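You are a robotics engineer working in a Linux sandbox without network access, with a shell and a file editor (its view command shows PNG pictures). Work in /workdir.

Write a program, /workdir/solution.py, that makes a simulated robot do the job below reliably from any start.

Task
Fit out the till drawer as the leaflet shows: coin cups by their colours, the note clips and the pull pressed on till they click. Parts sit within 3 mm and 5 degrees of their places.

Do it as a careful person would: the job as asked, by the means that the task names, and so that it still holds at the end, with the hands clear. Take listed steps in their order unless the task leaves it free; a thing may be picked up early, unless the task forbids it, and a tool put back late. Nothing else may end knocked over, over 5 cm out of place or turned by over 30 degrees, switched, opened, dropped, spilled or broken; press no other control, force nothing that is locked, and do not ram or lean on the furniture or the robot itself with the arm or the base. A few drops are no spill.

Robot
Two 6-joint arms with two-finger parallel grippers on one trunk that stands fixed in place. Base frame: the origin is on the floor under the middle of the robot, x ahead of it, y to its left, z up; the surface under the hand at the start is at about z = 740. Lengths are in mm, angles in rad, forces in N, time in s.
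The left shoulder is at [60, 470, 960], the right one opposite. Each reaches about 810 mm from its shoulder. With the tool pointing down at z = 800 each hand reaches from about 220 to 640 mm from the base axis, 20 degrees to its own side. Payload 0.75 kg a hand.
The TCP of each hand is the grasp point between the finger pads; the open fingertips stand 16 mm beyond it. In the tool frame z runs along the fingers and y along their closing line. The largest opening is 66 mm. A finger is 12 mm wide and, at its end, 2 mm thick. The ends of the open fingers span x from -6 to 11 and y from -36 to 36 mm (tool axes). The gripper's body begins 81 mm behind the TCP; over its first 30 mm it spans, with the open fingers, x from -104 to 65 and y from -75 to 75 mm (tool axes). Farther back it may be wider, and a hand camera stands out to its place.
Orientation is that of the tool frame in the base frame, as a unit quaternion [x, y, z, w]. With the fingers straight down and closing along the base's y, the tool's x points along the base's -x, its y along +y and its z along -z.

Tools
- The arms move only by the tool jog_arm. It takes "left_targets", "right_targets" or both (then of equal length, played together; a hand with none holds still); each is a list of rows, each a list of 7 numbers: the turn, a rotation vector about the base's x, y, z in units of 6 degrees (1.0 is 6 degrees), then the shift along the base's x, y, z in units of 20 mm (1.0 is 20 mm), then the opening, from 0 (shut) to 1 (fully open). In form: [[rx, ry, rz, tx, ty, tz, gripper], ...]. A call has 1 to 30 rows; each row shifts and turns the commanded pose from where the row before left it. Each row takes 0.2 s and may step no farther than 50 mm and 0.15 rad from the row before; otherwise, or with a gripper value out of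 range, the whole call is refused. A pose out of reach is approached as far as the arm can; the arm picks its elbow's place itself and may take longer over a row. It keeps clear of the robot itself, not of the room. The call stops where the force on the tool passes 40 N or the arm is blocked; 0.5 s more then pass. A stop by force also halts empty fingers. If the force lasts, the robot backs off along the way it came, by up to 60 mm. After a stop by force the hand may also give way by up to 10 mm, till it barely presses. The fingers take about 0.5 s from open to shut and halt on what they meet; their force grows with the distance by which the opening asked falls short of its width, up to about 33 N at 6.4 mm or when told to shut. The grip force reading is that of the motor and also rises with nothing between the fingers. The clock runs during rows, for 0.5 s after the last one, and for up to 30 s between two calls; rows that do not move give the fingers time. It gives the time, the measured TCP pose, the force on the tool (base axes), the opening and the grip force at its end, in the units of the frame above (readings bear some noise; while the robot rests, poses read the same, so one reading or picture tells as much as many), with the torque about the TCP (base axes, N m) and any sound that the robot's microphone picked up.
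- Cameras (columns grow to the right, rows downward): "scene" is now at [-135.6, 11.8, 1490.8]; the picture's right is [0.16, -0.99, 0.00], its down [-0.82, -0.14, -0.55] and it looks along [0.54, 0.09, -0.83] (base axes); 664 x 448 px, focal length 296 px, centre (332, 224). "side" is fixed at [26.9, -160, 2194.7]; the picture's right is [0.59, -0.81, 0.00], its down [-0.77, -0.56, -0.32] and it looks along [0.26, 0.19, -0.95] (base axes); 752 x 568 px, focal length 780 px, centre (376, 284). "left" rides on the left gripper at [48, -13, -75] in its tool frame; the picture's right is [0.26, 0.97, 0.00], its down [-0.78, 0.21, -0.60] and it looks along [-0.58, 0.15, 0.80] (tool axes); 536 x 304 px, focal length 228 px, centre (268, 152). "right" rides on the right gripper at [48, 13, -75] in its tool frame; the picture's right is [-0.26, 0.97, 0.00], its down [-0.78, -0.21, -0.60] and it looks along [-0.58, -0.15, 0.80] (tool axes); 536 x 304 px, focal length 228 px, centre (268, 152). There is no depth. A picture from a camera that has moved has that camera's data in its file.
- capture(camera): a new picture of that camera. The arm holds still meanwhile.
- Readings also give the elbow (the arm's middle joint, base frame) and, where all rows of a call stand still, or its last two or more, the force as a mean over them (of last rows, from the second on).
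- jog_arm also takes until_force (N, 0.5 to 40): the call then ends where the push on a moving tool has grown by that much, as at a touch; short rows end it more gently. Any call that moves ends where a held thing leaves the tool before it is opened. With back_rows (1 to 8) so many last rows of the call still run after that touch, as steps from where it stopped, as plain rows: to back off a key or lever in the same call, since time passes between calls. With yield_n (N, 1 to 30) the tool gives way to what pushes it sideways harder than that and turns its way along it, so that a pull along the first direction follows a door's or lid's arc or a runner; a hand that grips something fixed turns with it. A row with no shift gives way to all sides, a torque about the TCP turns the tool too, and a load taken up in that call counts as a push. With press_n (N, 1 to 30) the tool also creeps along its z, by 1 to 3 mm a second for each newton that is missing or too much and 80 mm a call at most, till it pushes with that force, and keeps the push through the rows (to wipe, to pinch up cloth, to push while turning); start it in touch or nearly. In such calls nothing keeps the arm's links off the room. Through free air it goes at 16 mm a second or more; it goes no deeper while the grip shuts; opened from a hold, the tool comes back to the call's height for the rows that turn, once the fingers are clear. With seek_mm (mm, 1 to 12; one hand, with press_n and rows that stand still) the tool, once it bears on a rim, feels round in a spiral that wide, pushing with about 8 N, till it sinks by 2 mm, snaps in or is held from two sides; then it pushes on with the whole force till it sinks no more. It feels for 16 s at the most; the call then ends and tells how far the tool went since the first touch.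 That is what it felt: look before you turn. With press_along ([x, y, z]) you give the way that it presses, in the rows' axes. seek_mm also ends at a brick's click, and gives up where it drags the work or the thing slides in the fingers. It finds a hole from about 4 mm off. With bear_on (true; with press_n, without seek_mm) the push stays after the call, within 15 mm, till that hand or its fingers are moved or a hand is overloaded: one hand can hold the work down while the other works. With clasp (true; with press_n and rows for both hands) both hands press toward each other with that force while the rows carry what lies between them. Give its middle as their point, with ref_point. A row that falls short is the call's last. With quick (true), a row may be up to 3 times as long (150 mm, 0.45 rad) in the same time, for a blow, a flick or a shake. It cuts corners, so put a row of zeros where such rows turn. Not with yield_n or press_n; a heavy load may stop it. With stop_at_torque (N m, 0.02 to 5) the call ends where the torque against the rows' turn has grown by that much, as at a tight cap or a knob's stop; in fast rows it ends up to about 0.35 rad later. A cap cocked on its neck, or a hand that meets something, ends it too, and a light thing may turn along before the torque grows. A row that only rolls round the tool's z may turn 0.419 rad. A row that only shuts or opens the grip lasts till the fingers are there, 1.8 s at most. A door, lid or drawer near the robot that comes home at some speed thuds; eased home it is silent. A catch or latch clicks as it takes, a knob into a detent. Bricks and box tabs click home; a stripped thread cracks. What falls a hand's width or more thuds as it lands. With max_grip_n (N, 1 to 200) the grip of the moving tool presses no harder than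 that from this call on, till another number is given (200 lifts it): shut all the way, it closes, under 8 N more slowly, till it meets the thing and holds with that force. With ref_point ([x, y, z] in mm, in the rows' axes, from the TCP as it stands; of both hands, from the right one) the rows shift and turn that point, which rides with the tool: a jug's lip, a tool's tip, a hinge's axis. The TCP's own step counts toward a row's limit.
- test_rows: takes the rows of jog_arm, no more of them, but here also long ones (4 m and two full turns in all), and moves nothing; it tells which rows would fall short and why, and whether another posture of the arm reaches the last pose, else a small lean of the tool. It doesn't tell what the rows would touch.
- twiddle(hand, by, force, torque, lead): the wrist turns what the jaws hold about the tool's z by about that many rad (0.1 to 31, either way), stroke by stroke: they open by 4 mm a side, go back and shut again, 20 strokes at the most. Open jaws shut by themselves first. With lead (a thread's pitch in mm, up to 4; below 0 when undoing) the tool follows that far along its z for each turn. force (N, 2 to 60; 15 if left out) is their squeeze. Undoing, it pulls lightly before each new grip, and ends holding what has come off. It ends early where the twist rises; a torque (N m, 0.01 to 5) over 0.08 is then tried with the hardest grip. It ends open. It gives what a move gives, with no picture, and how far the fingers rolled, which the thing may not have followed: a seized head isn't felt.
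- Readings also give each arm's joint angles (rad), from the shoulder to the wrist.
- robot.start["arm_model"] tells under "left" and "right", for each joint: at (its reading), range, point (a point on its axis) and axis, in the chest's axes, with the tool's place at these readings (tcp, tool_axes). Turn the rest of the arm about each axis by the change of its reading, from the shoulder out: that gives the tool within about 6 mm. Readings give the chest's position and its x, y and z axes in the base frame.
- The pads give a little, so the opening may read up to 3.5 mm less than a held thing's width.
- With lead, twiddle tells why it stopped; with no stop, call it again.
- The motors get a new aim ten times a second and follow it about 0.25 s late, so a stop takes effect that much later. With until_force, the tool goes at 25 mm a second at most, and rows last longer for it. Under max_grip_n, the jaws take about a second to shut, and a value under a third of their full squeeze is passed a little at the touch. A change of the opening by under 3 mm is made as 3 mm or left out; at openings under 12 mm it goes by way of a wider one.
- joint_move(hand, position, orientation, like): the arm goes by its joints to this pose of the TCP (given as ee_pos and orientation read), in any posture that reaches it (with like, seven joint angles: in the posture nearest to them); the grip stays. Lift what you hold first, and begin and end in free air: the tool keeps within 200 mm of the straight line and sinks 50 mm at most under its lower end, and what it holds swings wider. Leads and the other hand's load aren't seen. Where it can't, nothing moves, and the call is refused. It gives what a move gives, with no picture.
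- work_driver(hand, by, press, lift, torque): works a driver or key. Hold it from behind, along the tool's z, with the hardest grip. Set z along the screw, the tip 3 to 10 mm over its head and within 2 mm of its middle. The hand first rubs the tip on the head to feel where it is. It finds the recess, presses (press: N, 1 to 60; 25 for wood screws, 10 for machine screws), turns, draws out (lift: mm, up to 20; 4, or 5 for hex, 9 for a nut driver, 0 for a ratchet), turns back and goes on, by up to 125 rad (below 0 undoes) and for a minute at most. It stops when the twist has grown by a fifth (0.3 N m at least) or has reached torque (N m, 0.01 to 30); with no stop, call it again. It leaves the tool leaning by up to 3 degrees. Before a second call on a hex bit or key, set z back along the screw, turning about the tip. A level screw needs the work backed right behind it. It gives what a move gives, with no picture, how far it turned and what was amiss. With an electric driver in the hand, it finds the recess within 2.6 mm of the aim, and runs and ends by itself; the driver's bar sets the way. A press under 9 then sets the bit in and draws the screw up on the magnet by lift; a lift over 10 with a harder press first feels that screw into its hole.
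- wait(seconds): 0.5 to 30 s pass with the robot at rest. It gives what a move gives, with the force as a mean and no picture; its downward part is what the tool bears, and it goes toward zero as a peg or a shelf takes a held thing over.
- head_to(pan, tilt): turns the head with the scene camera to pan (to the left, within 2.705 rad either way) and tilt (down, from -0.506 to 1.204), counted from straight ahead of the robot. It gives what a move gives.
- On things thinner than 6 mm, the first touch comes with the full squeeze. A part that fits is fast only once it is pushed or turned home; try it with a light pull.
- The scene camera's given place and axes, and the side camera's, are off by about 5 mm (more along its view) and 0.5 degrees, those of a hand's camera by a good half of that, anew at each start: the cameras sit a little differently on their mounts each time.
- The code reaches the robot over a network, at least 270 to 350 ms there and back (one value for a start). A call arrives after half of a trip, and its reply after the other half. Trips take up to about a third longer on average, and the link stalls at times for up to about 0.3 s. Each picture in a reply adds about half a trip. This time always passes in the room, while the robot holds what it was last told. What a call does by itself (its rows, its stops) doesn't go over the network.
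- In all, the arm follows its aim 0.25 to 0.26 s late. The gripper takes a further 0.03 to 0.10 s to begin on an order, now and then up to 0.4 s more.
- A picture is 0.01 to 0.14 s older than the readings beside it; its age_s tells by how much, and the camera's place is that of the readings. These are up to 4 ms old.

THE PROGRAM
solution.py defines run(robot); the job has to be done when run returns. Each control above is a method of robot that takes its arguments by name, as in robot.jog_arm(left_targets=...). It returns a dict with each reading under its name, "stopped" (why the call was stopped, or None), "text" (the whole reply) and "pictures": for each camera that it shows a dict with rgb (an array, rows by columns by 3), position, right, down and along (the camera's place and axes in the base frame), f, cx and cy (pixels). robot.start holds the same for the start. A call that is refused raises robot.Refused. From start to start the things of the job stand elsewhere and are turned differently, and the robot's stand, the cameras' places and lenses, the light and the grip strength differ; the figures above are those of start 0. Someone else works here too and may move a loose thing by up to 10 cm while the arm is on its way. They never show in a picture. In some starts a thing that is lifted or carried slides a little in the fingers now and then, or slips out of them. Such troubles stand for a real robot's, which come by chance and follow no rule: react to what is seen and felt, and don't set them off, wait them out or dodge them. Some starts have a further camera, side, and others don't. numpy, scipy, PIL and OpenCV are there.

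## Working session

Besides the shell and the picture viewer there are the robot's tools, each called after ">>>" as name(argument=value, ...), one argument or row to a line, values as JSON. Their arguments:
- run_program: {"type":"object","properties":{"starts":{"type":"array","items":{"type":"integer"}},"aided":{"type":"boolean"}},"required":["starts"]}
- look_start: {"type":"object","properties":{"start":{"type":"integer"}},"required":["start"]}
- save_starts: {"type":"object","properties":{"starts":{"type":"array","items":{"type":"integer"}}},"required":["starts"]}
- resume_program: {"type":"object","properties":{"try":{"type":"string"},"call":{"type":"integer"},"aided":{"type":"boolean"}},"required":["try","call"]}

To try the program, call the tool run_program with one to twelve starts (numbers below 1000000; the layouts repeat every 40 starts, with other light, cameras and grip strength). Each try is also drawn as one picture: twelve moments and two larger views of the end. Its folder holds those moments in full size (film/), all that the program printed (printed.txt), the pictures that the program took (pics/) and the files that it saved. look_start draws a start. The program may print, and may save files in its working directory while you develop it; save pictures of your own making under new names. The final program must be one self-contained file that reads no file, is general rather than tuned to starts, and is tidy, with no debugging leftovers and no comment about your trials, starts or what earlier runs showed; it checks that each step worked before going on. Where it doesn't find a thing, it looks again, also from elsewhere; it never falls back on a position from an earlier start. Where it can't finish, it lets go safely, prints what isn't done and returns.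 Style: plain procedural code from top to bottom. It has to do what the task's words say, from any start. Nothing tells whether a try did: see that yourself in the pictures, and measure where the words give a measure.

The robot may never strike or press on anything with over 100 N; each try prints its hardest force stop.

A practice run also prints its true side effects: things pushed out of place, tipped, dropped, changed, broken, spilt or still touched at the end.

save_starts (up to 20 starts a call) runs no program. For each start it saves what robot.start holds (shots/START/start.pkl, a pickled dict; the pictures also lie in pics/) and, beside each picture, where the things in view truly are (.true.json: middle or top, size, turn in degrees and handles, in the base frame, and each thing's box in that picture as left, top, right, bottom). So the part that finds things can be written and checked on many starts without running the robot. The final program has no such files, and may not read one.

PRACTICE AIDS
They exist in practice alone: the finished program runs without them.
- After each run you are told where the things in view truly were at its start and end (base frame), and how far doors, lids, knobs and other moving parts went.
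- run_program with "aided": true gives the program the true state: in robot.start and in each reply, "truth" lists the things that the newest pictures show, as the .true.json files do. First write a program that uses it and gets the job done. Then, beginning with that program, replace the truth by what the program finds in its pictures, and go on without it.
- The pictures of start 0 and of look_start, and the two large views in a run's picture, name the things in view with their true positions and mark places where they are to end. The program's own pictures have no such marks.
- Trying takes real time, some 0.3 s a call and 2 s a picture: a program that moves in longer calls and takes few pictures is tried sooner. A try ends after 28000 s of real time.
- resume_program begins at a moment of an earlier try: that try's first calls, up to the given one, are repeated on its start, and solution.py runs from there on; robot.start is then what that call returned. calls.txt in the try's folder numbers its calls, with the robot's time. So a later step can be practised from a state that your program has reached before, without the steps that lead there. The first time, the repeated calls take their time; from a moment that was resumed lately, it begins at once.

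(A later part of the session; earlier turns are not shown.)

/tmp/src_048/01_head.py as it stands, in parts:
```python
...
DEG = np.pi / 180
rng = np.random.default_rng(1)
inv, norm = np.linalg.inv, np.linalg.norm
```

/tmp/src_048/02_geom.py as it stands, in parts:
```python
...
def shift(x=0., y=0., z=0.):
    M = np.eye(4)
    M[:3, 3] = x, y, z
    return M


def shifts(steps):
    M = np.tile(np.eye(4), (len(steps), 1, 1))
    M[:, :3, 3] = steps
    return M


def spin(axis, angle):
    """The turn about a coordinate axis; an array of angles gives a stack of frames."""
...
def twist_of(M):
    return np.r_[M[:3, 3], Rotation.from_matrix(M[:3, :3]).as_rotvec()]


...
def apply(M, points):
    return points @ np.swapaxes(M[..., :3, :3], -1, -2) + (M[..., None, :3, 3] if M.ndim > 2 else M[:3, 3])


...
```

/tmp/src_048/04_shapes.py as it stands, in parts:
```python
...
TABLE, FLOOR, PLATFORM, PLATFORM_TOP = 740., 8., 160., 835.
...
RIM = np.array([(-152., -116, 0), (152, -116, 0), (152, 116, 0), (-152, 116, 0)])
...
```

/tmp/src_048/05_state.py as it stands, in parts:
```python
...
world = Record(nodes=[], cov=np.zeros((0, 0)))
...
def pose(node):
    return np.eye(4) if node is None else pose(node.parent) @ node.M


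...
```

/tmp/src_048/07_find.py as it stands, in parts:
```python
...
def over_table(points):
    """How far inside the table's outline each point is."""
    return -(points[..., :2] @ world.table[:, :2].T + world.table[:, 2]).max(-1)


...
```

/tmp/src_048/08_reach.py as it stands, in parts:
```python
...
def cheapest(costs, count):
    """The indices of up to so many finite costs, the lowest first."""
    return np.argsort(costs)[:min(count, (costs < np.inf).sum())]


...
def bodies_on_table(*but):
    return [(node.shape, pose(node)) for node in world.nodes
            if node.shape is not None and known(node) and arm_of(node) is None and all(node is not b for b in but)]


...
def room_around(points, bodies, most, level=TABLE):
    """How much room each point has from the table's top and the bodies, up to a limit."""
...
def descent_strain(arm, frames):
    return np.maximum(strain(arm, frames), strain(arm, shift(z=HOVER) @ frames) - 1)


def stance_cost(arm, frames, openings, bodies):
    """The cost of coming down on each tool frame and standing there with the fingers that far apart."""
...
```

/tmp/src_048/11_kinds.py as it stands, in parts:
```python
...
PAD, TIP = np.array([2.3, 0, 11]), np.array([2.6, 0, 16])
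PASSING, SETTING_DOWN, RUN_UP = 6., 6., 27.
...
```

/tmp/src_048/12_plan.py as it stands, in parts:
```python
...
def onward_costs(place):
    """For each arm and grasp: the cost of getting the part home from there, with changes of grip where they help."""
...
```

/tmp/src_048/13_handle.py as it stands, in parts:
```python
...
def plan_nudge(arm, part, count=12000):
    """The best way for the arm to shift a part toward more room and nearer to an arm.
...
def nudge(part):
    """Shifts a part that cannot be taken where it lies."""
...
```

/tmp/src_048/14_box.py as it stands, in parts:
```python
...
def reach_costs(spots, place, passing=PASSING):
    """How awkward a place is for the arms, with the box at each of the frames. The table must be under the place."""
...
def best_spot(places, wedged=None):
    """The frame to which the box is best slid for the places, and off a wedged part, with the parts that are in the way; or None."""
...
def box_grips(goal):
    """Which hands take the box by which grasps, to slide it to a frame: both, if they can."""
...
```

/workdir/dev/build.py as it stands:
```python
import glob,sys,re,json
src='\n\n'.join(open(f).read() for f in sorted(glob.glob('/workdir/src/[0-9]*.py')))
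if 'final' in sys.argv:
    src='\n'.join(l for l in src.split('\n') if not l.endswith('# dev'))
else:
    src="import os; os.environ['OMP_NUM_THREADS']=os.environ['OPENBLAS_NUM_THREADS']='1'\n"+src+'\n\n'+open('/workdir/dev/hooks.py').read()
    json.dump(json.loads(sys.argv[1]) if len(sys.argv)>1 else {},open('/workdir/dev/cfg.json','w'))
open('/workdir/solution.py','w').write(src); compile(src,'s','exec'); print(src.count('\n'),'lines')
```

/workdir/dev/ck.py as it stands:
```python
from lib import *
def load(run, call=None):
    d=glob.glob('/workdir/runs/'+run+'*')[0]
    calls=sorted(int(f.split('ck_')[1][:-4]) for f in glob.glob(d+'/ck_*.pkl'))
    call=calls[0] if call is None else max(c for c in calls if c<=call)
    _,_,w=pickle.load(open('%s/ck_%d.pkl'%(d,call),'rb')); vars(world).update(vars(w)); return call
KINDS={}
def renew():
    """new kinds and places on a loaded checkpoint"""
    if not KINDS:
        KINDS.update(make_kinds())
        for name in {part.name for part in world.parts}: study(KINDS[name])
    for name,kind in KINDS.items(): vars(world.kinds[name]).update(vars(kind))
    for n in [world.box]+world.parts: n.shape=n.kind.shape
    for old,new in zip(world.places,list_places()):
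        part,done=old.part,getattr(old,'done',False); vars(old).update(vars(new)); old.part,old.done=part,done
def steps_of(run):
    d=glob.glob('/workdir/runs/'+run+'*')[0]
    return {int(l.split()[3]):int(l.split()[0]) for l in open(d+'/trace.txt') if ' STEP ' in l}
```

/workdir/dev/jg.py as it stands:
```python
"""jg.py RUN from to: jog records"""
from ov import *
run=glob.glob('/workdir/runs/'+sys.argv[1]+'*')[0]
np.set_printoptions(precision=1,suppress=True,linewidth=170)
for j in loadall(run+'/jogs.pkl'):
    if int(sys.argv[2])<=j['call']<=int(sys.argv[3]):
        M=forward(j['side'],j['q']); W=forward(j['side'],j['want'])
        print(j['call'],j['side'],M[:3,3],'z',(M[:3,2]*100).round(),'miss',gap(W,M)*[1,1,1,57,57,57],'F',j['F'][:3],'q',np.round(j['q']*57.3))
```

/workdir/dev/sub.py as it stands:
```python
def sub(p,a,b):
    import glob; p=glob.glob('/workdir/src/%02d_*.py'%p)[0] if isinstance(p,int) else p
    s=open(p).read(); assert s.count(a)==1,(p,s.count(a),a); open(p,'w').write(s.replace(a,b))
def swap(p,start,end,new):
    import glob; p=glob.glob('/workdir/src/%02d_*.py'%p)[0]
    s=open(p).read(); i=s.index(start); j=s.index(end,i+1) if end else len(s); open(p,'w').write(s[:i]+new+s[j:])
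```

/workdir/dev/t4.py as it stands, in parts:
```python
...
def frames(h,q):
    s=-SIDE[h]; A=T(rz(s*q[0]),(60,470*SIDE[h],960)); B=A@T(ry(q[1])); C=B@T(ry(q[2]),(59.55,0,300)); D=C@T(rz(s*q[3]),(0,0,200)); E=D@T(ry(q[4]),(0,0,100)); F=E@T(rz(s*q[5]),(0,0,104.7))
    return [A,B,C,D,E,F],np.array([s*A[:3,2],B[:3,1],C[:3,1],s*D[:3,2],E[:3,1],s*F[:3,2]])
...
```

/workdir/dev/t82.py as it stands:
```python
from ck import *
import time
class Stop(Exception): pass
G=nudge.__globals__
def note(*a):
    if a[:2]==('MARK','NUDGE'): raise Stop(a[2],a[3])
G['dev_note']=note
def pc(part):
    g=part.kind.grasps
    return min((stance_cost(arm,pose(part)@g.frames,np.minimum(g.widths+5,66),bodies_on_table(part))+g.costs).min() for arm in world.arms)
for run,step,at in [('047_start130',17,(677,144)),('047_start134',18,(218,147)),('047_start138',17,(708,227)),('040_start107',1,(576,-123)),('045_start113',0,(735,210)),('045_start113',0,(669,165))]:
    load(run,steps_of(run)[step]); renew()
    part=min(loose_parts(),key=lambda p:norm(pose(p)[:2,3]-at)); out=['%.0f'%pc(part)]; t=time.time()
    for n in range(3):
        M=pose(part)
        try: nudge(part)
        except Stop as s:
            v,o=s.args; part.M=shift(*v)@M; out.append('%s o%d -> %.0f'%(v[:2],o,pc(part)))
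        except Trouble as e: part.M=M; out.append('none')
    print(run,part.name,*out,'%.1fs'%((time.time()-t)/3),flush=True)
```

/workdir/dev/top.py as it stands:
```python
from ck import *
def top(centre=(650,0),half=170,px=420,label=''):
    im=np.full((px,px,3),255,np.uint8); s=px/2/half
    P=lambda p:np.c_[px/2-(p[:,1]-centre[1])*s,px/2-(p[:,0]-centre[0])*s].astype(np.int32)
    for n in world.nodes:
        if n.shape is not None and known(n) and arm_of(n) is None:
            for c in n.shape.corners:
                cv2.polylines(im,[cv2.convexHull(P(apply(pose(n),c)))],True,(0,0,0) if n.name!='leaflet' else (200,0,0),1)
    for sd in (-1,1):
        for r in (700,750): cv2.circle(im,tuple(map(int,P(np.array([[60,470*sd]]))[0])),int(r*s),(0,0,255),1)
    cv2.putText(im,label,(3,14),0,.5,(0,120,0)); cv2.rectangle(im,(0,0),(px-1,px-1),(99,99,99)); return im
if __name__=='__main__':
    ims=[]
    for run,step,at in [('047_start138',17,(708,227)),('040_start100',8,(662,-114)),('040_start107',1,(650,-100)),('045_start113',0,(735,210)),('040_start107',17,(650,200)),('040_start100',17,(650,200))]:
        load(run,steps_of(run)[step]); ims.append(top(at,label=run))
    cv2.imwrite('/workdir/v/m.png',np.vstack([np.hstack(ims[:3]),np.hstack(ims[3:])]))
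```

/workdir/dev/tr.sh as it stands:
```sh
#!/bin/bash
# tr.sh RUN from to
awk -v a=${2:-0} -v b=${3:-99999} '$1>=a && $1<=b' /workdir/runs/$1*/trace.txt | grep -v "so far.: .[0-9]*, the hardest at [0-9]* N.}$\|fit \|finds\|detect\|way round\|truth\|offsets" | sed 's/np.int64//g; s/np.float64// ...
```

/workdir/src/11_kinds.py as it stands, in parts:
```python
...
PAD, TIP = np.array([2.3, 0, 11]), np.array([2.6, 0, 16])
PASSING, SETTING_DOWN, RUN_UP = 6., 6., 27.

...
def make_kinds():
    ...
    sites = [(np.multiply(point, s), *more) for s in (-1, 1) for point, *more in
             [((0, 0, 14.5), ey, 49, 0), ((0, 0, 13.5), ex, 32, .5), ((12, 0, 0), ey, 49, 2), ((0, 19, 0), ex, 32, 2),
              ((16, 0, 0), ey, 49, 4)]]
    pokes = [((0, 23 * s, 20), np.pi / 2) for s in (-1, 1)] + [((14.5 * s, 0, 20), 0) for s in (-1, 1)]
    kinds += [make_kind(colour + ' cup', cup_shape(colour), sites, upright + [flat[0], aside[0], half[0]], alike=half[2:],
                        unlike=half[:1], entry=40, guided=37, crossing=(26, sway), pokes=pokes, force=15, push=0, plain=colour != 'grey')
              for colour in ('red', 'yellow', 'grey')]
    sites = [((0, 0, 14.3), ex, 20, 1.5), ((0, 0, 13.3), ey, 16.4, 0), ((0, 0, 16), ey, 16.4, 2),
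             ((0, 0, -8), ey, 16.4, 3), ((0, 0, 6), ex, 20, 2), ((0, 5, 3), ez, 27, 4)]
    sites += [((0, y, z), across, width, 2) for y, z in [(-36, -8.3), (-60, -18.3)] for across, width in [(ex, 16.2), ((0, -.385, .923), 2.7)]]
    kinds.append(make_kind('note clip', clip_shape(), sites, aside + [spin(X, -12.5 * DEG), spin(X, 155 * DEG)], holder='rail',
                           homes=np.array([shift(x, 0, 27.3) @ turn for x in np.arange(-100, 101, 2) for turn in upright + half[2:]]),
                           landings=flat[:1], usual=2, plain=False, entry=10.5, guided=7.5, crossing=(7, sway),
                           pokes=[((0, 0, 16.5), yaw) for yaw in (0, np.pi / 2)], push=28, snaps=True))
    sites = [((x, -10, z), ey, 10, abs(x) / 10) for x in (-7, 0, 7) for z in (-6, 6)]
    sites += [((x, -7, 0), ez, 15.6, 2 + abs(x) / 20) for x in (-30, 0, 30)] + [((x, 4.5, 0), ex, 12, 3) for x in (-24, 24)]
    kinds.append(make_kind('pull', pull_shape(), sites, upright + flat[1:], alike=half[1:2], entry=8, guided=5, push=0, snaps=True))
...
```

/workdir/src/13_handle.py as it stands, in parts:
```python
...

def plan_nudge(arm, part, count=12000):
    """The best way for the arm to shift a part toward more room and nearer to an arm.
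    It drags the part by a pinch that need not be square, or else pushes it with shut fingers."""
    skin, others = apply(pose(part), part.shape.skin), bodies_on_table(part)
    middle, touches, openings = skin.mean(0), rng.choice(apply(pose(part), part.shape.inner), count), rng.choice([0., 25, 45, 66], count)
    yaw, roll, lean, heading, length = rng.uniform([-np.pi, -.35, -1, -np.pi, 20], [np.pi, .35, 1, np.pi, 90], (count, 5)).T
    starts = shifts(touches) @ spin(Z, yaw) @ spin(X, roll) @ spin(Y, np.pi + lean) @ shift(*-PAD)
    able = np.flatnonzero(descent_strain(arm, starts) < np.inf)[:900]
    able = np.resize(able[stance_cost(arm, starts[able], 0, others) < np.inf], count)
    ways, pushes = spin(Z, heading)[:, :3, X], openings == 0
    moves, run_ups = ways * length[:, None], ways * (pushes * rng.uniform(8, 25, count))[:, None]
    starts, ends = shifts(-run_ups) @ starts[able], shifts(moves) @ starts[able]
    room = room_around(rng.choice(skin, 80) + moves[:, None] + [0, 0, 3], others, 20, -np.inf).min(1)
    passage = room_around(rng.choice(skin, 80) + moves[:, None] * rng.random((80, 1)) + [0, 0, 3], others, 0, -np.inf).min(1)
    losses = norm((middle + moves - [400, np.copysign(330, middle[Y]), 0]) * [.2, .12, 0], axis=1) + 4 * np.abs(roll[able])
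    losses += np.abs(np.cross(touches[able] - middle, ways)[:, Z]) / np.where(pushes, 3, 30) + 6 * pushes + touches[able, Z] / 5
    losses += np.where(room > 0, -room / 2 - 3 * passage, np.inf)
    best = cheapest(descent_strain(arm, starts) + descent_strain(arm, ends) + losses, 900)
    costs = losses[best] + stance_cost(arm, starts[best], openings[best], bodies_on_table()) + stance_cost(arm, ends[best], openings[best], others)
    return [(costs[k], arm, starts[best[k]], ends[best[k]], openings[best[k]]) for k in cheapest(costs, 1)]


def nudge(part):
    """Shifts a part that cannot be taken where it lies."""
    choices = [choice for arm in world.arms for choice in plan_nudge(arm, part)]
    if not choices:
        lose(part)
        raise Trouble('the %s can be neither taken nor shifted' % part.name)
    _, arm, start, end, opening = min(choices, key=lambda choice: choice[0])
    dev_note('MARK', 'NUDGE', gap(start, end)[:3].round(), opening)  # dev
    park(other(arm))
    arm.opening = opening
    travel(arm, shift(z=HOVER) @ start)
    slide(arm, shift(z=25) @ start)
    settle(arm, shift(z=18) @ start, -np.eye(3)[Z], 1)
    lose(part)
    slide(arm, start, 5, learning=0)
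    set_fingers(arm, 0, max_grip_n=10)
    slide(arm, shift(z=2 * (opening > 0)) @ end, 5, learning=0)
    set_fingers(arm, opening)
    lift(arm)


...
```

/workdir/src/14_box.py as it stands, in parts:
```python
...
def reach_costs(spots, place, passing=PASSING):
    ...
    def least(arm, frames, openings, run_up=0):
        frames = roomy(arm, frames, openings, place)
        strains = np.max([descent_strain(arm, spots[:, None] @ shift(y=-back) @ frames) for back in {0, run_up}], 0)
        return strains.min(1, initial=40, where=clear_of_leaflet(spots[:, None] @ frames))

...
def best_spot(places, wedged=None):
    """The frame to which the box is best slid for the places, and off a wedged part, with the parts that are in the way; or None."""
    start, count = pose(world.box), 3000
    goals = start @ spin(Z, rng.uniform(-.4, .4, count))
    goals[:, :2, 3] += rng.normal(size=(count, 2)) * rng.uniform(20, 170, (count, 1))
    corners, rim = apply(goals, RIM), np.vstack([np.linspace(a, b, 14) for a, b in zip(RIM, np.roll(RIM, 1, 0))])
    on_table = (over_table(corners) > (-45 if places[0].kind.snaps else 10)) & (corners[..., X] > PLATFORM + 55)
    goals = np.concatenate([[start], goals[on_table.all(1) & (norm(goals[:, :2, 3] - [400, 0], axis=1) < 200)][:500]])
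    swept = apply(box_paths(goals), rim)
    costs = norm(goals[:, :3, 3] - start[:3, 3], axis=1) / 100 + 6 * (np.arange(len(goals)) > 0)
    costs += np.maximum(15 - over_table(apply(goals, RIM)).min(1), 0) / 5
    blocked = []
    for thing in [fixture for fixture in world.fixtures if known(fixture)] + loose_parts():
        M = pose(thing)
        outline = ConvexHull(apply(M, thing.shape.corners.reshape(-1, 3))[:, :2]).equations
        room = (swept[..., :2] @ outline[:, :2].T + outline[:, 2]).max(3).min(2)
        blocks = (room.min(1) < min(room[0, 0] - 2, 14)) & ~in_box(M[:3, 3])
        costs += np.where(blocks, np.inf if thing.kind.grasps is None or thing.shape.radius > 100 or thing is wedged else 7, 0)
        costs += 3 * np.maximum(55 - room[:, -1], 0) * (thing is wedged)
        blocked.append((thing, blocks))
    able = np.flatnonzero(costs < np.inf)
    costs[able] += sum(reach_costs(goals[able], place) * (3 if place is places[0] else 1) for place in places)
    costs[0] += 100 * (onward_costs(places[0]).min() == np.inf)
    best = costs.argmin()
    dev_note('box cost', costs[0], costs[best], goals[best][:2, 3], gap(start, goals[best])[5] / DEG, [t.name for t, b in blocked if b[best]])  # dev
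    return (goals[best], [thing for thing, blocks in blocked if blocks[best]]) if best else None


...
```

```bash
cd /workdir/dev && ./tr.sh 048_start153 1097 1200 130 | grep -v "fit\|truth\|finds" | head -40; ls ../runs/048_start153/v | sort -n | awk -F. '$1>1095 && $1<1200' | tr '\n' ' '; python3 jg.py 048_start153 1098 1110 | cut -c1-170
```

```text
1097 2279 slid [ 2.99 -0.84 -0.09  0.02  0.01  0.38]
1097 2279 box cost 40.08 40.08 [474.52   1.27] 0.0 []
1097 2279 pick cost inf ['note clip', 'left'] [(0), 13]
1097 2279 TROUBLE no way to take a note clip and get it to its place
1100 2287 MARK NUDGE [-4. 86.  0.] 45.0
1114 2324   confirmed note clip 0.72
1114 2324 pick cost 17.98 ['note clip', 'left'] [(111), 13]
1123 2346 TROUBLE the fingers met something on the way to the note clip
1125 2349 pick cost 17.87 ['note clip', 'left'] [(112), 13]
1133 2366 TROUBLE the fingers met something on the way to the note clip
1135 2369 pick cost inf ['note clip', 'left'] [(0), 13]
1135 2369 TROUBLE no way to take a note clip and get it to its place
1137 2373 MARK NUDGE [-15.  65.   0.] 66.0
1151 2415   confirmed note clip 0.7
1151 2415 pick cost inf ['note clip', 'left'] [(0), 13]
1151 2415 TROUBLE no way to take a note clip and get it to its place
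1153 2420 MARK NUDGE [-30.  77.   0.] 45.0
1167 2462   confirmed note clip 0.71
1167 2462 pick cost inf ['note clip', 'left'] [(0), 13]
1167 2462 TROUBLE no way to take a note clip and get it to its place
1169 2464 MARK NUDGE [-3. 86.  0.] 66.0
1188 2517   confirmed note clip 0.74
1188 2517 pick cost inf ['note clip', 'left'] [(0), 13]
1188 2517 TROUBLE no way to take a note clip and get it to its place
1190 2524 TROUBLE the note clip can be neither taken nor shifted
1198 2543   confirmed note clip 0.45
1198 2543 pick cost inf ['note clip', 'left'] [(0), 13]
1198 2543 TROUBLE no way to take a note clip and get it to its place
1097.png 1100.png 1110.png 1112.png 1114.png 1117.png 1119.png 1127.png 1129.png 1137.png 1147.png 1149.png 1151.png 1153.png 1163.png 1165.png 1167.png 1169.png 1179.png 1181.png 1183.png 1185.png 1188.png 1190.png 1194.png 1196.png 1198.png 1098 -1 [ 329.2 -559.6 1006. ] z [   0.   -0. -100.] miss [ 1.3 -2.   7.7 -0.6 -0.7 -0.2] F [ 4.4 -0.8  1.1] q [-18. -13. 115.  -0.  78.  14.]
1099 1 [683.3 227.5 821.9] z [ 43. -23. -87.] miss [ 1.5  1.7  4.8 -0.1  0.   0.3] F [ 2.2 -0.6  1.8] q [ 20.  56.  49.   6.  46. -14.]
1101 1 [715.9 221.9 827.3] z [ 60. -16. -79.] miss [-1.7 -1.3 -1.   0.2  0.3 -0.4] F [-10.    5.    1.2] q [22. 59. 45. -8. 37. 28.]
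1102 1 [718.9 223.2 783. ] z [ 61. -16. -78.] miss [ 1.  -0.5 -0.6 -0.3 -0.1  0. ] F [-6.7  2.8  2.3] q [22. 64. 45. -9. 32. 30.]
1103 1 [717.6 224.6 777.6] z [ 60. -15. -78.] miss [-0.4  0.8  1.   0.2  0.2 -0.2] F [-8.6  3.4  1.4] q [22. 64. 45. -9. 32. 30.]
1104 1 [719.3 224.9 759.1] z [ 61. -15. -78.] miss [ 1.3  0.9  0.5 -0.1 -0.2  0.2] F [-7.1  2.9  3. ] q [ 22.  67.  44. -10.  31.  31.]
1106 1 [711.8 307.6 755.3] z [ 60. -15. -78.] miss [-0.7  0.  -5.4  0.1  0.3  0.5] F [ 9.5 -3.  -3.2] q [14. 59. 61.  1. 21. 16.]
1108 1 [710.4 307.5 819. ] z [ 60. -15. -79.] miss [-2.  -0.  -6.6  0.1  0.5  0.4] F [ 3.   0.  -3.7] q [14. 52. 62. -0. 28. 17.]
1109 1 [ 325.8  555.5 1009.9] z [  -1.   -2. -100.] miss [ 4.4 -1.2  9.4  0.7 -1.8 -0.2] F [3.8 1.1 0.4] q [-19. -14. 114.   1.  80.  15.]
```

```bash
cd /workdir/dev && python3 ov.py 048_start153 3 0.6 1100 1114 1119 1129 1137 1151 1167 1188 1190; python3 jg.py 048_start153 1118 1134 | cut -c1-170; python3 jg.py 048_start153 1139 1144 | cut -c1-170;  python3 jg.py 048_start153 1155 1160 | cut -c1-170;  python3 jg.py 048_start153 1171 1176 | cut -c1-170
```

```text
1118 1 [731.5 229.3 781.3] z [ 66. -17. -73.] miss [ 3.5 -0.3  2.1 -0.  -0.7 -0.3] F [-1.9 -0.9  1.3] q [  21.   65.   46.  -10.   26. -162.]
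1120 1 [725.7 229.8 760.6] z [ 65. -16. -74.] miss [-2.4  0.2 -2.7  0.3  0.5 -0.1] F [-2.3  1.3  3.5] q [  21.   66.   47.  -11.   26. -161.]
1121 1 [730.7 228.1 770.2] z [ 67. -17. -72.] miss [ 2.6 -1.6  6.9 -0.2 -1.   0. ] F [ 2.3 -1.6  1.9] q [  21.   66.   46.  -12.   25. -160.]
1122 1 [732.4 228.7 758.7] z [ 67. -17. -72.] miss [ 4.3 -1.1  9.4 -0.5 -1.   0. ] F [-11.4   2.8   9.3] q [  21.   68.   45.  -11.   24. -161.]
1123 1 [723.1 230.4 804.7] z [ 63. -17. -76.] miss [ -9.    2.5 -23.9   0.7   2.9  -0.1] F [ 1.5 -2.  -3.2] q [  21.   61.   48.   -8.   31. -164.]
1125 1 [725.3 230.3 859.1] z [ 64. -17. -75.] miss [ 0.6  0.3  0.6 -0.2 -0.2  0.2] F [ 2.8 -1.2 -3. ] q [  21.   56.   47.   -7.   36. -166.]
1126 1 [732.7 227.4 829.7] z [ 66. -17. -73.] miss [ 1.8 -0.7  7.2  0.3 -0.2 -0.2] F [-10.1   3.7   1.6] q [21. 61. 45. -8. 33. 16.]
1128 1 [735.  223.9 783.4] z [ 66. -16. -73.] miss [ 0.  -1.6  0.8 -0.5 -0.   0.2] F [-7.8  2.7  2.1] q [ 22.  67.  42. -11.  30.  20.]
1130 1 [733.6 228.  766.3] z [ 66. -14. -74.] miss [-0.6  2.3 -0.9  0.2 -0.1 -0.1] F [-5.3  3.7  1.6] q [ 22.  68.  42. -13.  29.  22.]
1131 1 [735.5 226.1 767.2] z [ 65. -14. -74.] miss [1.2 0.6 0.  0.3 0.3 0. ] F [-11.1   5.5   2.1] q [ 22.  69.  39. -13.  30.  22.]
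1132 1 [736.3 225.4 760.5] z [ 67. -14. -73.] miss [ 2.  -0.2  7.3 -0.1 -1.  -0. ] F [-6.9  3.7  8.1] q [ 22.  70.  41. -14.  28.  23.]
1133 1 [735.  223.4 820.5] z [ 66. -15. -74.] miss [-1.  -1.2 -9.9 -0.   1.  -0. ] F [12.6 -4.1 -2.5] q [ 22.  63.  41. -11.  34.  20.]
1139 1 [740.1 303.8 786.3] z [ 58. -29. -76.] miss [ 1.7  0.5  1.3  0.3 -0.3  0.2] F [-7.   1.2  2. ] q [ 11.  63.  48.  19.  32. -13.]
1140 1 [737.5 301.9 776.2] z [ 57. -30. -77.] miss [-0.9 -1.4 -1.8 -0.2  0.2 -0.2] F [-10.1   1.4   2.2] q [ 11.  64.  48.  21.  32. -14.]
1141 1 [739.3 305.  760.7] z [ 57. -30. -77.] miss [ 0.9  1.8  0.7  0.1 -0.1 -0.1] F [-9.   1.3  2.8] q [ 11.  66.  47.  21.  30. -15.]
1143 1 [721.9 367.6 759.2] z [ 57. -30. -76.] miss [-1.3  2.3 -4.3  0.4  0.3  0.3] F [10.3 -1.2 -4.5] q [  4.  60.  60.  34.  27. -33.]
1155 1 [747.2 306.4 777.6] z [ 64. -31. -71.] miss [-0.2 -1.7 -1.4  0.  -0.3  0.1] F [-9.7  1.3  2.9] q [ 10.  64.  50.  27.  25. 142.]
1156 1 [747.6 307.2 771.6] z [ 63. -32. -71.] miss [ 0.2 -0.8 -0.4  0.   0.2 -0.3] F [-11.    0.5   4.1] q [ 10.  65.  49.  28.  26. 141.]
1157 1 [747.9 308.4 755.9] z [ 63. -31. -71.] miss [ 0.4  0.5  1.8 -0.2 -0.1  0.2] F [-7.4  1.   4.1] q [ 10.  66.  49.  30.  24. 139.]
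1159 1 [717.9 382.3 756.9] z [ 64. -32. -70.] miss [-0.2  1.1 -2.7  0.1  0.3  0.4] F [ 8.4 -0.5 -5.3] q [  2.  58.  67.  57.  21. 106.]
1171 1 [760.7 304.1 777.2] z [ 69. -19. -70.] miss [ 2.1  1.1 -2.7 -0.2  0.3 -0.1] F [-10.8   2.    3.7] q [ 13.  66.  46.   5.  23. 166.]
1172 1 [759.1 302.7 774.7] z [ 70. -18. -69.] miss [ 0.5 -0.3  1.8  0.  -0.2  0.2] F [-7.7  1.3  3.1] q [ 13.  66.  47.   3.  21. 168.]
1173 1 [757.6 302.9 752.2] z [ 69. -18. -70.] miss [-1.  -0.2 -2.6  0.   0.1  0.1] F [-11.4   2.5   2.6] q [ 13.  68.  46.   3.  20. 167.]
1175 1 [753.7 384.5 750.3] z [ 69. -21. -69.] miss [-0.9 -0.1 -8.4  0.1  0.4  0.1] F [10.6 -1.1 -5.3] q [  5.  64.  55.  31.  17. 135.]
```

View /workdir/v/m.png

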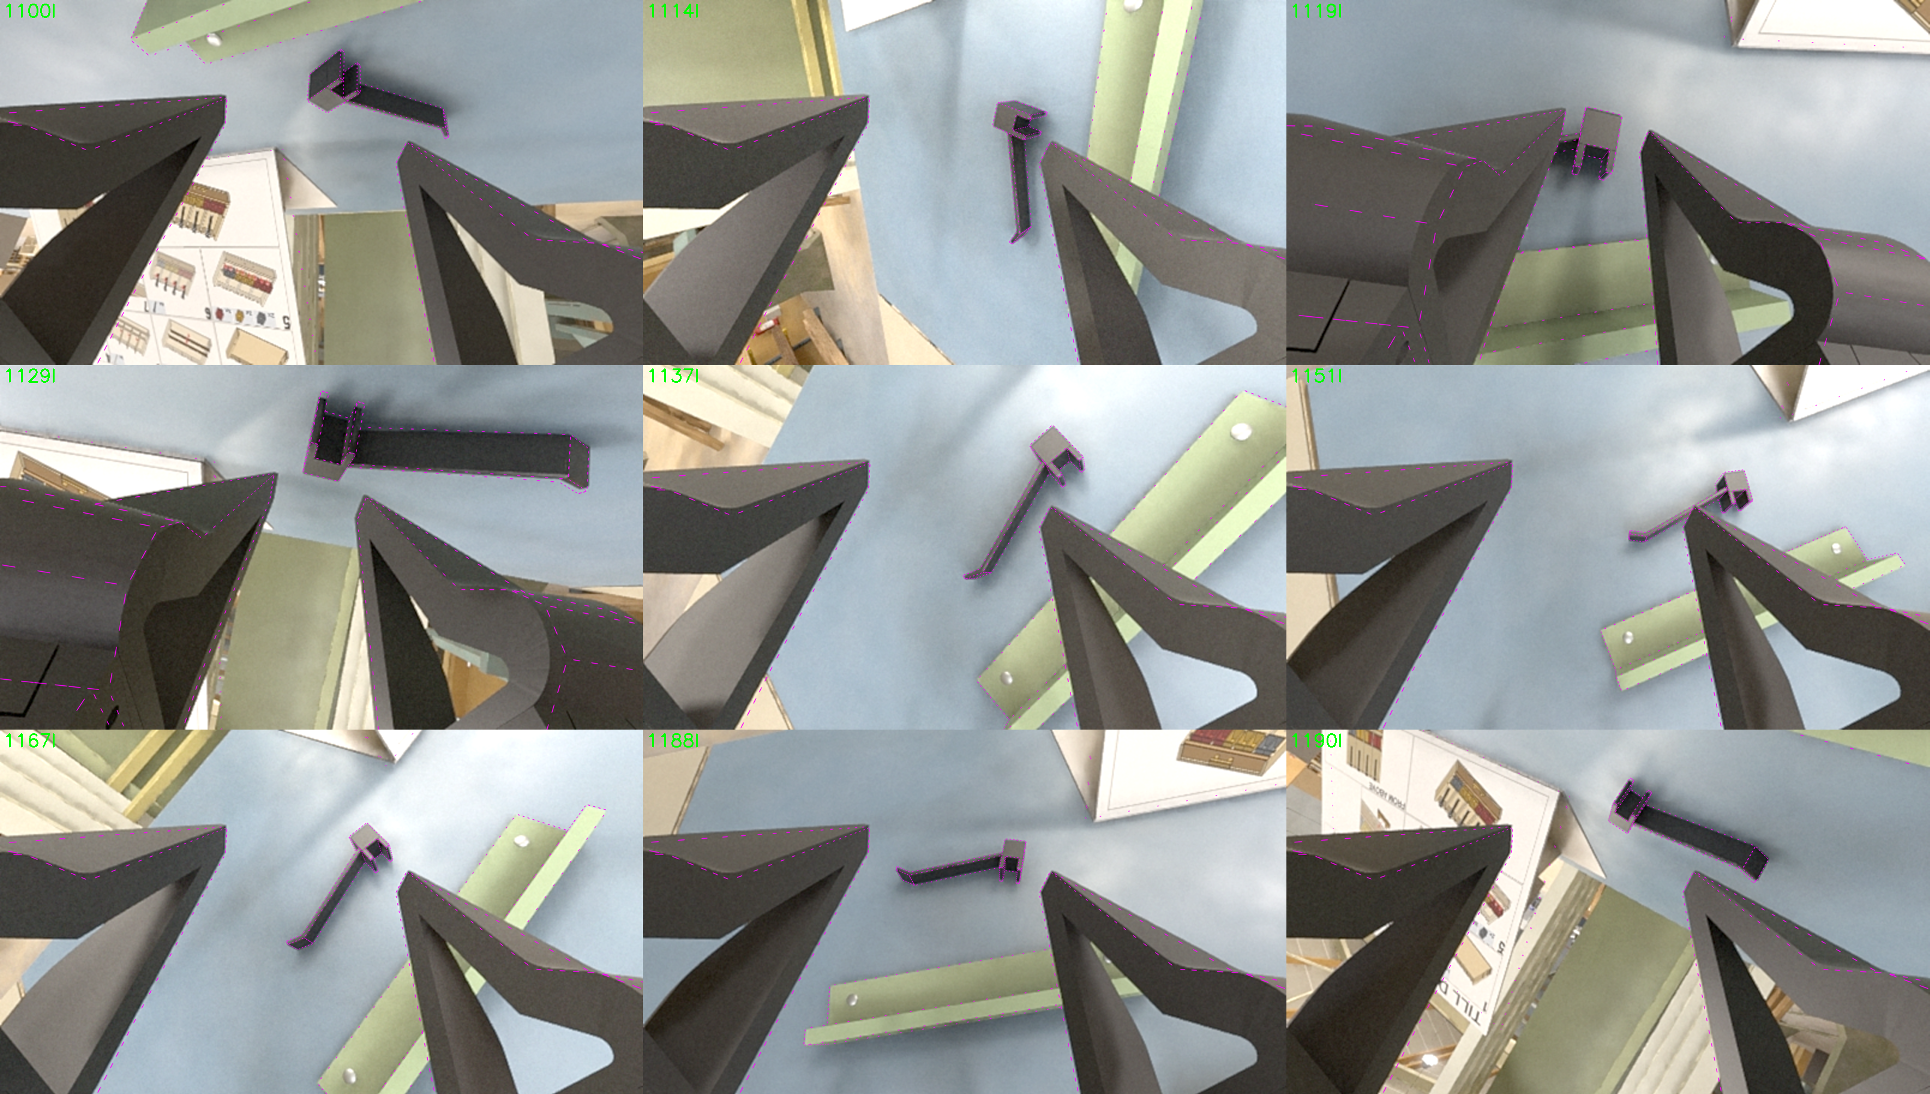

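```bash
cd /workdir/dev && python3 - <<'E'
from sub import *
swap(13,"def plan_nudge(","def nudge(",'''def plan_nudge(arm, part, count=12000):
    """The best way for the arm to shift a part toward more room and nearer to an arm.
    It drags the part by a grasp that need not be square, or else pushes it with shut fingers."""
    skin, others, grasps = apply(pose(part), part.shape.skin), bodies_on_table(part), part.kind.grasps
    index, skews = rng.integers(len(grasps.frames), size=4 * count), rng.uniform(-1, 1, (4 * count, 3)) * [.25, .25, .7]
    pads = pose(part) @ grasps.frames[index] @ shift(*PAD)
    pads[:, :3, :3] = Rotation.from_rotvec(skews).as_matrix() @ pads[:, :3, :3]
    tools, middle = pads @ shift(*-PAD), skin.mean(0)
    able = np.flatnonzero((descent_strain(arm, tools) < np.inf) & (tools[:, Z, Z] < -.55))[:900]
    able = np.resize(able[stance_cost(arm, tools[able], 0, others) < np.inf], count)
    heading, length, run_up, extra = rng.uniform([-np.pi, 20, 8, 8], [np.pi, 90, 35, 30], (count, 4)).T
    ways, pushes = spin(Z, heading)[:, :3, X], rng.random(count) < .4
    moves, openings = ways * length[:, None], np.where(pushes, 0, np.minimum(grasps.widths[index[able]] + extra, 66))
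    starts, ends = shifts(-ways * (pushes * run_up)[:, None]) @ tools[able], shifts(moves) @ tools[able]
    room = room_around(rng.choice(skin, 80) + moves[:, None] + [0, 0, 3], others, 20, -np.inf).min(1)
    passage = room_around(rng.choice(skin, 80) + moves[:, None] * rng.random((80, 1)) + [0, 0, 3], others, 0, -np.inf).min(1)
    lever = np.abs(np.cross(pads[able, :3, 3] - middle, ways)[:, Z])
    losses = norm((middle + moves - [400, np.copysign(330, middle[Y]), 0]) * [.2, .12, 0], axis=1) + pads[able, Z, 3] / 5
    losses += np.where(pushes, 9 + lever / 3, 10 * norm(skews[able], axis=1)) + np.where(room > 0, -room / 2 - 3 * passage, np.inf)
    best = cheapest(descent_strain(arm, starts) + descent_strain(arm, ends) + losses, 900)
    costs = losses[best] + 2 * stance_cost(arm, starts[best], openings[best], bodies_on_table()) + stance_cost(arm, ends[best], openings[best], others)
    return [(costs[k], arm, starts[best[k]], ends[best[k]], openings[best[k]]) for k in cheapest(costs, 1)]


''')
sub(11,"((0, 0, -8), ey, 16.4, 3)","((0, 0, -10.5), ey, 16.4, 4)")
E
python3 t82.py; cat > t86.py <<'E'
from ck import *
load('048_start153',1079); 
g=world.kinds['note clip'].grasps
for k in (109,111,112): print(k, apply(g.frames[k],PAD).round(1), g.frames[k][:3,Z].round(2), g.widths[k])
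renew(); best_spot.__globals__["dev_note"]=print
print(pose(world.fixtures[0])[:3,3], pose(world.box)[:3,3])
for _ in range(2): best_spot(world.places[18:])
print(onward_costs(world.places[18]).min())
E
python3 t86.py; for r in 130 141 142 143; do grep -B12 "met something" ../runs/048_start$r/trace.txt | grep "pick cost" ; done; ./tr.sh 048_start141 960 980 200 | grep -v "fit\|truth\|finds"
```

```text
047_start130 note clip 8 [-44.  25.] o26 -> 5 [ 8. 80.] o31 -> 4 [ 3. 34.] o42 -> 4 5.2s
047_start134 pull 5 [26. 85.] o28 -> 4 [74. 39.] o23 -> 0 [71. 50.] o25 -> 0 6.2s
047_start138 note clip 7 [-85.   4.] o41 -> 5 [-27.  83.] o19 -> 1 [-87.  -2.] o27 -> 0 5.2s
040_start107 long divider inf none none none 5.3s
045_start113 note clip inf none [12. 86.] o26 -> inf [-18.  86.] o31 -> 7 4.9s
045_start113 note clip inf [-77.  15.] o28 -> 1 [-35.   3.] o26 -> 0 [-61.  66.] o39 -> 0 4.9s
109 [ 0.  0. -8.] [-0.87  0.    0.5 ] 16.4
111 [ 0.  0. -8.] [-0.71  0.    0.71] 16.4
112 [ 0.  0. -8.] [-0.71  0.    0.71] 16.4
[813.53 -85.24 740.4 ] [458.08   0.01 740.09]
box cost 222.91611360675216 126.3809574565956 [488.19  10.74] -3.8080731249478914 []
box cost 222.91611360675216 126.23797274739852 [476.72  -3.41] 0.26207103491918515 []
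inf
868 1788 pick cost 23.91 ['note clip', 'left'] [np.int64(110), 13]
880 1808 pick cost 24.72 ['note clip', 'left'] [np.int64(110), 13]
889 1820 pick cost 24.62 ['note clip', 'left'] [np.int64(110), 13]
938 1884 pick cost 10.65 ['note clip', 'left'] [np.int64(109), 13]
950 1909 pick cost 12.81 ['note clip', 'left'] [np.int64(109), 5]
958 1920 pick cost 11.35 ['note clip', 'left'] [np.int64(110), 13]
895 1763 pick cost 17.85 ['note clip', 'left'] [np.int64(109), 13]
905 1781 pick cost 18.75 ['note clip', 'left'] [np.int64(110), 13]
913 1796 pick cost 21.42 ['note clip', 'left'] [np.int64(109), 13]
986 1951 pick cost 3.59 ['pull', 'right'] [np.int64(69), 13]
997 2076 pick cost 13.93 ['note clip', 'left'] [np.int64(111), 13]
965 1933 TROUBLE the fingers met something on the way to the note clip
968 1939 MARK NUDGE [39. 69.  0.] 66.0
974 1964   reply jog_arm stopped in row 17 (left hand): the held thing left the tool; the commanded pose is now the measured one {'stopped in row 17 (left hand)': 'the held thing left the tool; the co
974 1964 TROUBLE stopped in row 17 (left hand): the held thing left the tool; the commanded pose is now the measured one
```

```bash
cd /workdir/dev && cat > t86.py <<'E'
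from top import *
load('048_start153',1079); renew()
print(world.table.round(2))
p=world.places[18]
for yaw in (70,90,110):
    print('yaw',yaw)
    for x in (400,420,440,460,480):
        S=np.array([shift(x,y,TABLE)@spin(Z,yaw*DEG) for y in range(-150,201,50)])
        print(x,reach_costs(S,p).round(0), over_table(apply(S,RIM)).min(1).round(0))
cv2.imwrite('/workdir/v/m.png',top((500,0),560,800))
E
python3 t86.py
```

```text
[[   -1.       0.06   309.01]
 [   -1.      -0.     340.02]
 [   -1.      -0.05   311.68]
 [   -0.      -1.    -647.98]
 [    0.01    -1.    -660.41]
 [   -1.       0.     340.43]
 [   -1.       0.     340.49]
 [    1.       0.05 -1067.52]
 [    0.29     0.96  -817.43]
 [   -0.37     0.93  -374.15]
 [   -0.37    -0.93  -467.02]
 [   -0.06    -1.    -622.12]
 [    1.      -0.01 -1044.8 ]
 [    1.      -0.01 -1043.76]
 [    1.      -0.04 -1056.36]
 [    1.      -0.03 -1048.41]
 [    0.97    -0.25 -1152.35]
 [    0.3     -0.95  -921.69]
 [    0.02     1.    -563.78]
 [   -0.01     1.    -543.07]
 [   -0.       1.    -545.27]]
yaw 70
400 [ 0.  0.  1. 40. 40. 40. 40. 15.] [-101. -101. -101. -101. -101. -101. -102. -102.]
420 [ 0.  1.  3. 40. 40. 40. 40. 40.] [-81. -81. -81. -81. -81. -81. -82. -82.]
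440 [ 1.  2. 40. 40. 40. 40. 40. 40.] [-61. -61. -61. -61. -61. -61. -62. -62.]
460 [ 3. 40. 40. 40. 40. 40. 40. 40.] [-41. -41. -41. -41. -41. -41. -42. -42.]
480 [42. 40. 40. 40. 40. 40. 40. 40.] [-21. -21. -21. -21. -21. -21. -22. -22.]
yaw 90
400 [ 1. 40. 40. 40. 40. 40.  7.  7.] [-56. -57. -57. -57. -57. -57. -58. -58.]
420 [40. 40. 40. 40. 40. 40. 40.  9.] [-36. -37. -37. -37. -37. -37. -38. -38.]
440 [40. 40. 40. 40. 40. 40. 40. 40.] [-16. -17. -17. -17. -17. -17. -18. -18.]
460 [41. 40. 40. 40. 40. 40. 40. 40.] [4. 3. 3. 3. 3. 3. 2. 2.]
480 [41. 40. 40. 40. 40. 40. 40. 40.] [24. 23. 23. 23. 23. 23. 22. 22.]
yaw 110
400 [40. 40. 40. 40.  7.  6.  6.  7.] [-101. -101. -102. -102. -102. -102. -102. -103.]
420 [41. 40. 40. 40.  9.  7.  6.  8.] [-81. -81. -82. -82. -82. -82. -82. -83.]
440 [41. 40. 40. 40. 40.  8.  7. 10.] [-61. -61. -62. -62. -62. -62. -62. -63.]
460 [41. 40. 40. 40. 40. 40.  9. 40.] [-41. -41. -42. -42. -42. -42. -42. -43.]
480 [42. 40. 40. 40. 40. 40. 40. 40.] [-21. -21. -22. -22. -22. -22. -22. -23.]
```

View /workdir/v/m.png

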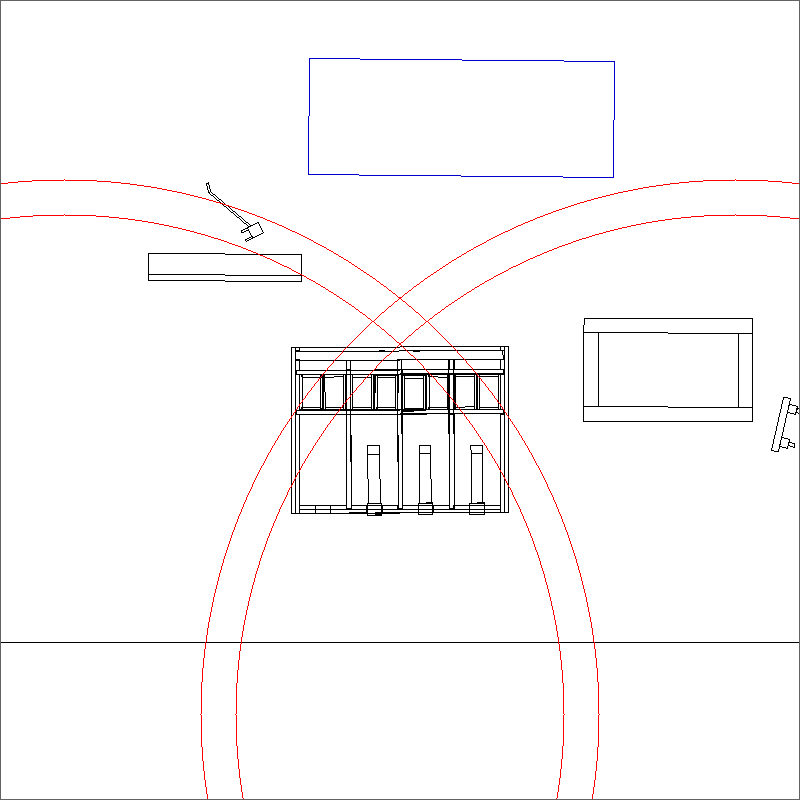

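```bash
cd /workdir/dev && python3 - <<'E'
from sub import *
sub(14,"start, count = pose(world.box), 3000","start, count = pose(world.box), 9000")
sub(14,'''    goals = np.concatenate([[start], goals[on_table.all(1) & (norm(goals[:, :2, 3] - [400, 0], axis=1) < 200)][:500]])
''','''    goals = goals[on_table.all(1) & (norm(goals[:, :2, 3] - [400, 0], axis=1) < 260)][:2500]
    goals = np.concatenate([[start], goals[np.argsort(reach_costs(goals, places[0]) >= HOPELESS, kind='stable')[:500]]])
''')
sub(14,"initial=40, where","initial=HOPELESS, where")
sub(11,"PASSING, SETTING_DOWN, RUN_UP = 6., 6., 27.","PASSING, SETTING_DOWN, HOPELESS, RUN_UP = 6., 6., 40., 27.")
E
cat > t87.py <<'E'
from ck import *
import sys,time
best={}
for d in sorted(glob.glob('/workdir/runs/04*')):
    run=d.split('/')[-1]
    try:
        st=steps_of(run); k=int(run.split('start')[1])%40
        if 0 in st and max(st)>=best.get(k,(0,0))[1]: best[k]=run,max(st)
    except Exception: pass
for lay in [15,24,32,33,35,2,18,23,10,13,16,29,31][int(sys.argv[1])::2]:
    if lay not in best: continue
    run,step=best[lay]; load(run,steps_of(run)[step]); renew(); out=[]; t=time.time()
    for p in world.parts:
        if p.parent is None and p.name!='pull': p.M=None
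    for k in range(14,19):
        c=reach_costs(pose(world.box)[None],world.places[k],0)[0]; out.append('%d:%.0f'%(k,c))
        if c>5:
            s=best_spot(world.places[k:])
            if s:
                try: g=len(box_grips(s[0]))
                except Trouble: g=0
                world.box.M=s[0]; out.append('->%s %.0f g%d c%.0f'%(s[0][:2,3].round(),twist_of(s[0])[5]/DEG,g,reach_costs(s[0][None],world.places[k],0)[0]))
    print(lay,run,step,*out,'on %.0f'%onward_costs(world.places[18]).min(),'%.0fs'%(time.time()-t),flush=True)
E
for i in 0 1; do OMP_NUM_THREADS=1 python3 t87.py $i > /tmp/o$i.txt 2>&1 & done; wait; cat /tmp/o[01].txt | cut -c1-220
```

```text
15 047_start135 18 14:0 15:0 16:0 17:0 18:3 on 4 0s
Traceback (most recent call last):
  File "/workdir/dev/t87.py", line 18, in <module>
    s=best_spot(world.places[k:])
  File "/workdir/src/14_box.py", line 81, in best_spot
    dev_note('box cost', costs[0], costs[best], goals[best][:2, 3], gap(start, goals[best])[5] / DEG, [t.name for t, b in blocked if b[best]])  # dev
    ^^^^^^^^
NameError: name 'dev_note' is not defined
Traceback (most recent call last):
  File "/workdir/dev/t87.py", line 18, in <module>
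    s=best_spot(world.places[k:])
  File "/workdir/src/14_box.py", line 81, in best_spot
    dev_note('box cost', costs[0], costs[best], goals[best][:2, 3], gap(start, goals[best])[5] / DEG, [t.name for t, b in blocked if b[best]])  # dev
    ^^^^^^^^
NameError: name 'dev_note' is not defined
```

```bash
cd /workdir/dev && ./tr.sh 048_start140 752 792 150 | grep -v "fit\|finds\|truth.*divider\|truth.*front\|truth.*box" | cut -c1-110 | grep -v truth | head -30; ls ../runs/048_start140/v | sort -n | awk -F. '$1>755 && $1<792' | tr '\n' ' '; python3 st.py 048 6 7 8 9 10 11 12 13 | grep -v '!' | awk '{print $1,$2,$(NF-3),$(NF-2),$(NF-1),$NF}' | awk '{a[$1]=a[$1]" | "$3" "$4" "$5} END{for(k in a) print k,a[k]}' | cut -c1-200
```

```text
753 1530 doubt 0.95
758 1536 aim [ 3.98 -3.81 40.11] [ 5.31 -3.7  41.04]
761 1540 aim [ 3.08  0.95 44.21] [ 3.66  1.05 44.69]
763 1544 aim [ 3.22  0.7  42.79] [ 3.25  0.75 42.85]
766 1558 pressed 26.78 [-4.3, 6.0, 1.6]
768 1558 height [-4.22 -1.3  25.79] [-3.35 -0.81 27.07]
772 1576 pressed 23.44 [-5.6, 8.4, 9.0]
774 1576 height [ 1.27 -0.01 23.3 ] [ 2.03  0.13 24.06]
778 1593 pressed 23.88 [1.6, -2.9, 9.0]
780 1593 height [ 2.12 -0.22 23.68] [ 2.19  0.08 24.01]
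784 1611 pressed 23.54 [0.6, -1.0, 10.0]
786 1611 height [ 1.71 -0.31 23.36] [ 2.29 -0.01 24.09]
788 1614 pressed 47.45 None
790 1614 height [-2.52 -0.17 45.48] [-1.41  0.45 46.98]
790 1614 TROUBLE the yellow cup does not go in beside its mate
757.png 758.png 760.png 761.png 763.png 767.png 768.png 773.png 774.png 779.png 780.png 785.png 786.png 788.png 789.png 790.png 124  | 28/29 18/18 3/4 | 27/28 16/16 1/1 | 26/26 14/14 2/3 | 17/18 2/2 R(-1/3) | 16/16 3/3 R(-1/2) | 26/27 17/17 2/2 | 34/34 19/20 4/4 | 33/33 21/21 5/5
126  | 30/30 17/17 2/2 | 29/29 15/15 -0/0 | 28/28 14/15 3/3 | 32/32 20/21 2/2 | 24/25 22/22 3/7 | 31/31 17/17 1/1
130  | 30/31 17/17 4/4 | 29/30 16/16 3/3 | 30/30 14/15 2/3 | 31/31 15/16 0/1 | 31/32 15/16 1/1 | 25/26 17/17 2/2 | 31/32 17/18 0/1 | 31/31 15/15 3/3
134  | 30/31 18/18 3/3 | 32/32 18/18 1/1 | 32/32 18/18 3/3 | 30/30 18/18 2/3 | 29/29 16/17 3/3 | 28/31 16/17 2/3 | 31/31 16/16 2/3 | 32/32 18/18 3/3
137  | 30/31 16/17 2/2 | 29/29 17/17 1/2 | 31/31 16/16 5/5 | 26/27 15/15 3/3 | 28/28 15/15 3/3 | 26/27 16/16 2/2 | 30/30 16/16 2/2 | 30/30 15/15 1/1
140  | 32/32 17/18 3/3 | 27/28 19/20 4/4 | 30/31 16/16 1/2 | 31/31 17/17 0/1 | 33/33 19/19 4/4
141  | 30/31 16/16 3/3 | 32/32 17/17 3/3 | 27/28 16/16 2/2 | 32/32 17/17 0/1 | 32/32 16/17 2/2 | 29/30 17/17 4/4 | 31/31 18/18 3/4
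142  | 30/31 18/19 4/4 | 32/32 19/19 3/3 | 32/32 18/19 2/3 | 27/28 13/14 4/4 | 28/28 18/18 5/5 | 25/25 14/14 4/4
143  | 33/34 17/18 1/2 | 25/27 18/19 5/5 | 32/32 18/18 1/2 | 28/29 16/17 3/3 | 30/30 16/17 0/1 | 31/32 18/18 3/3 | 28/29 22/23 5/6
153  | 30/30 16/17 2/2 | 32/32 16/17 1/2 | 30/31 14/15 3/3 | 31/32 17/17 4/4 | 33/34 16/16 2/2 | 28/28 13/14 2/2 | 32/32 14/15 4/4 | 31/31 15/16 1/4
```

```bash
cd /workdir/dev && sed -i 's/^best={}/best={}; best_spot.__globals__["dev_note"]=lambda *a:0/' t87.py && for i in 0 1; do OMP_NUM_THREADS=1 python3 t87.py $i > /tmp/o$i.txt 2>&1 & done; wait; cat /tmp/o[01].txt | cut -c1-220
```

```text
15 047_start135 18 14:0 15:0 16:0 17:0 18:3 on 4 0s
32 043_start112 18 14:0 15:0 16:0 17:0 18:40 ->[420. 158.] 100 g2 c1 on 4 2s
35 043_start115 18 14:0 15:0 16:0 17:0 18:41 ->[379.  94.] 103 g2 c0 on 2 2s
18 047_start138 18 14:0 15:0 16:0 17:0 18:0 on 3 0s
10 048_start130 18 14:0 15:0 16:0 17:2 18:0 on 3 0s
16 047_start136 18 14:0 15:0 16:1 17:2 18:0 on 2 0s
31 043_start111 18 14:0 15:0 16:1 17:5 ->[456. -14.] 3 g2 c1 18:0 on 3 1s
24 040_start104 18 14:11 ->[432. 220.] 96 g2 c0 15:0 16:0 17:2 18:5 ->[415. 190.] 94 g2 c1 on 5 4s
33 048_start153 17 14:6 ->[475.   3.] 89 g2 c0 15:0 16:0 17:0 18:40 ->[433. 153.] 98 g2 c3 on 5 3s
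2 045_start122 4 14:0 15:0 16:0 17:0 18:0 on 1 0s
23 048_start143 18 14:0 15:0 16:0 17:0 18:0 on 3 0s
13 046_start133 18 14:0 15:0 16:0 17:0 18:0 on 2 0s
29 043_start109 18 14:0 15:0 16:1 17:4 18:0 on 5 0s
```

```bash
cd /workdir && ls runs/048_start153/ck_1079*; grep -n "^ *1079\|^ *1080\|^ *1078" runs/048_start153/calls.txt | cut -c1-100; python3 dev/build.py '{"limit":700,"fails":1,"resume":["048_start153",1079],"rekind":1}'
```

```text
runs/048_start153/ck_1079.pkl
runs/048_start153/ck_1079_2247.5.t
1078:1078 2247.5 s jog_arm
1079:1079 2247.8 s capture
1080:1080 2249.2 s joint_move
2751 lines
```

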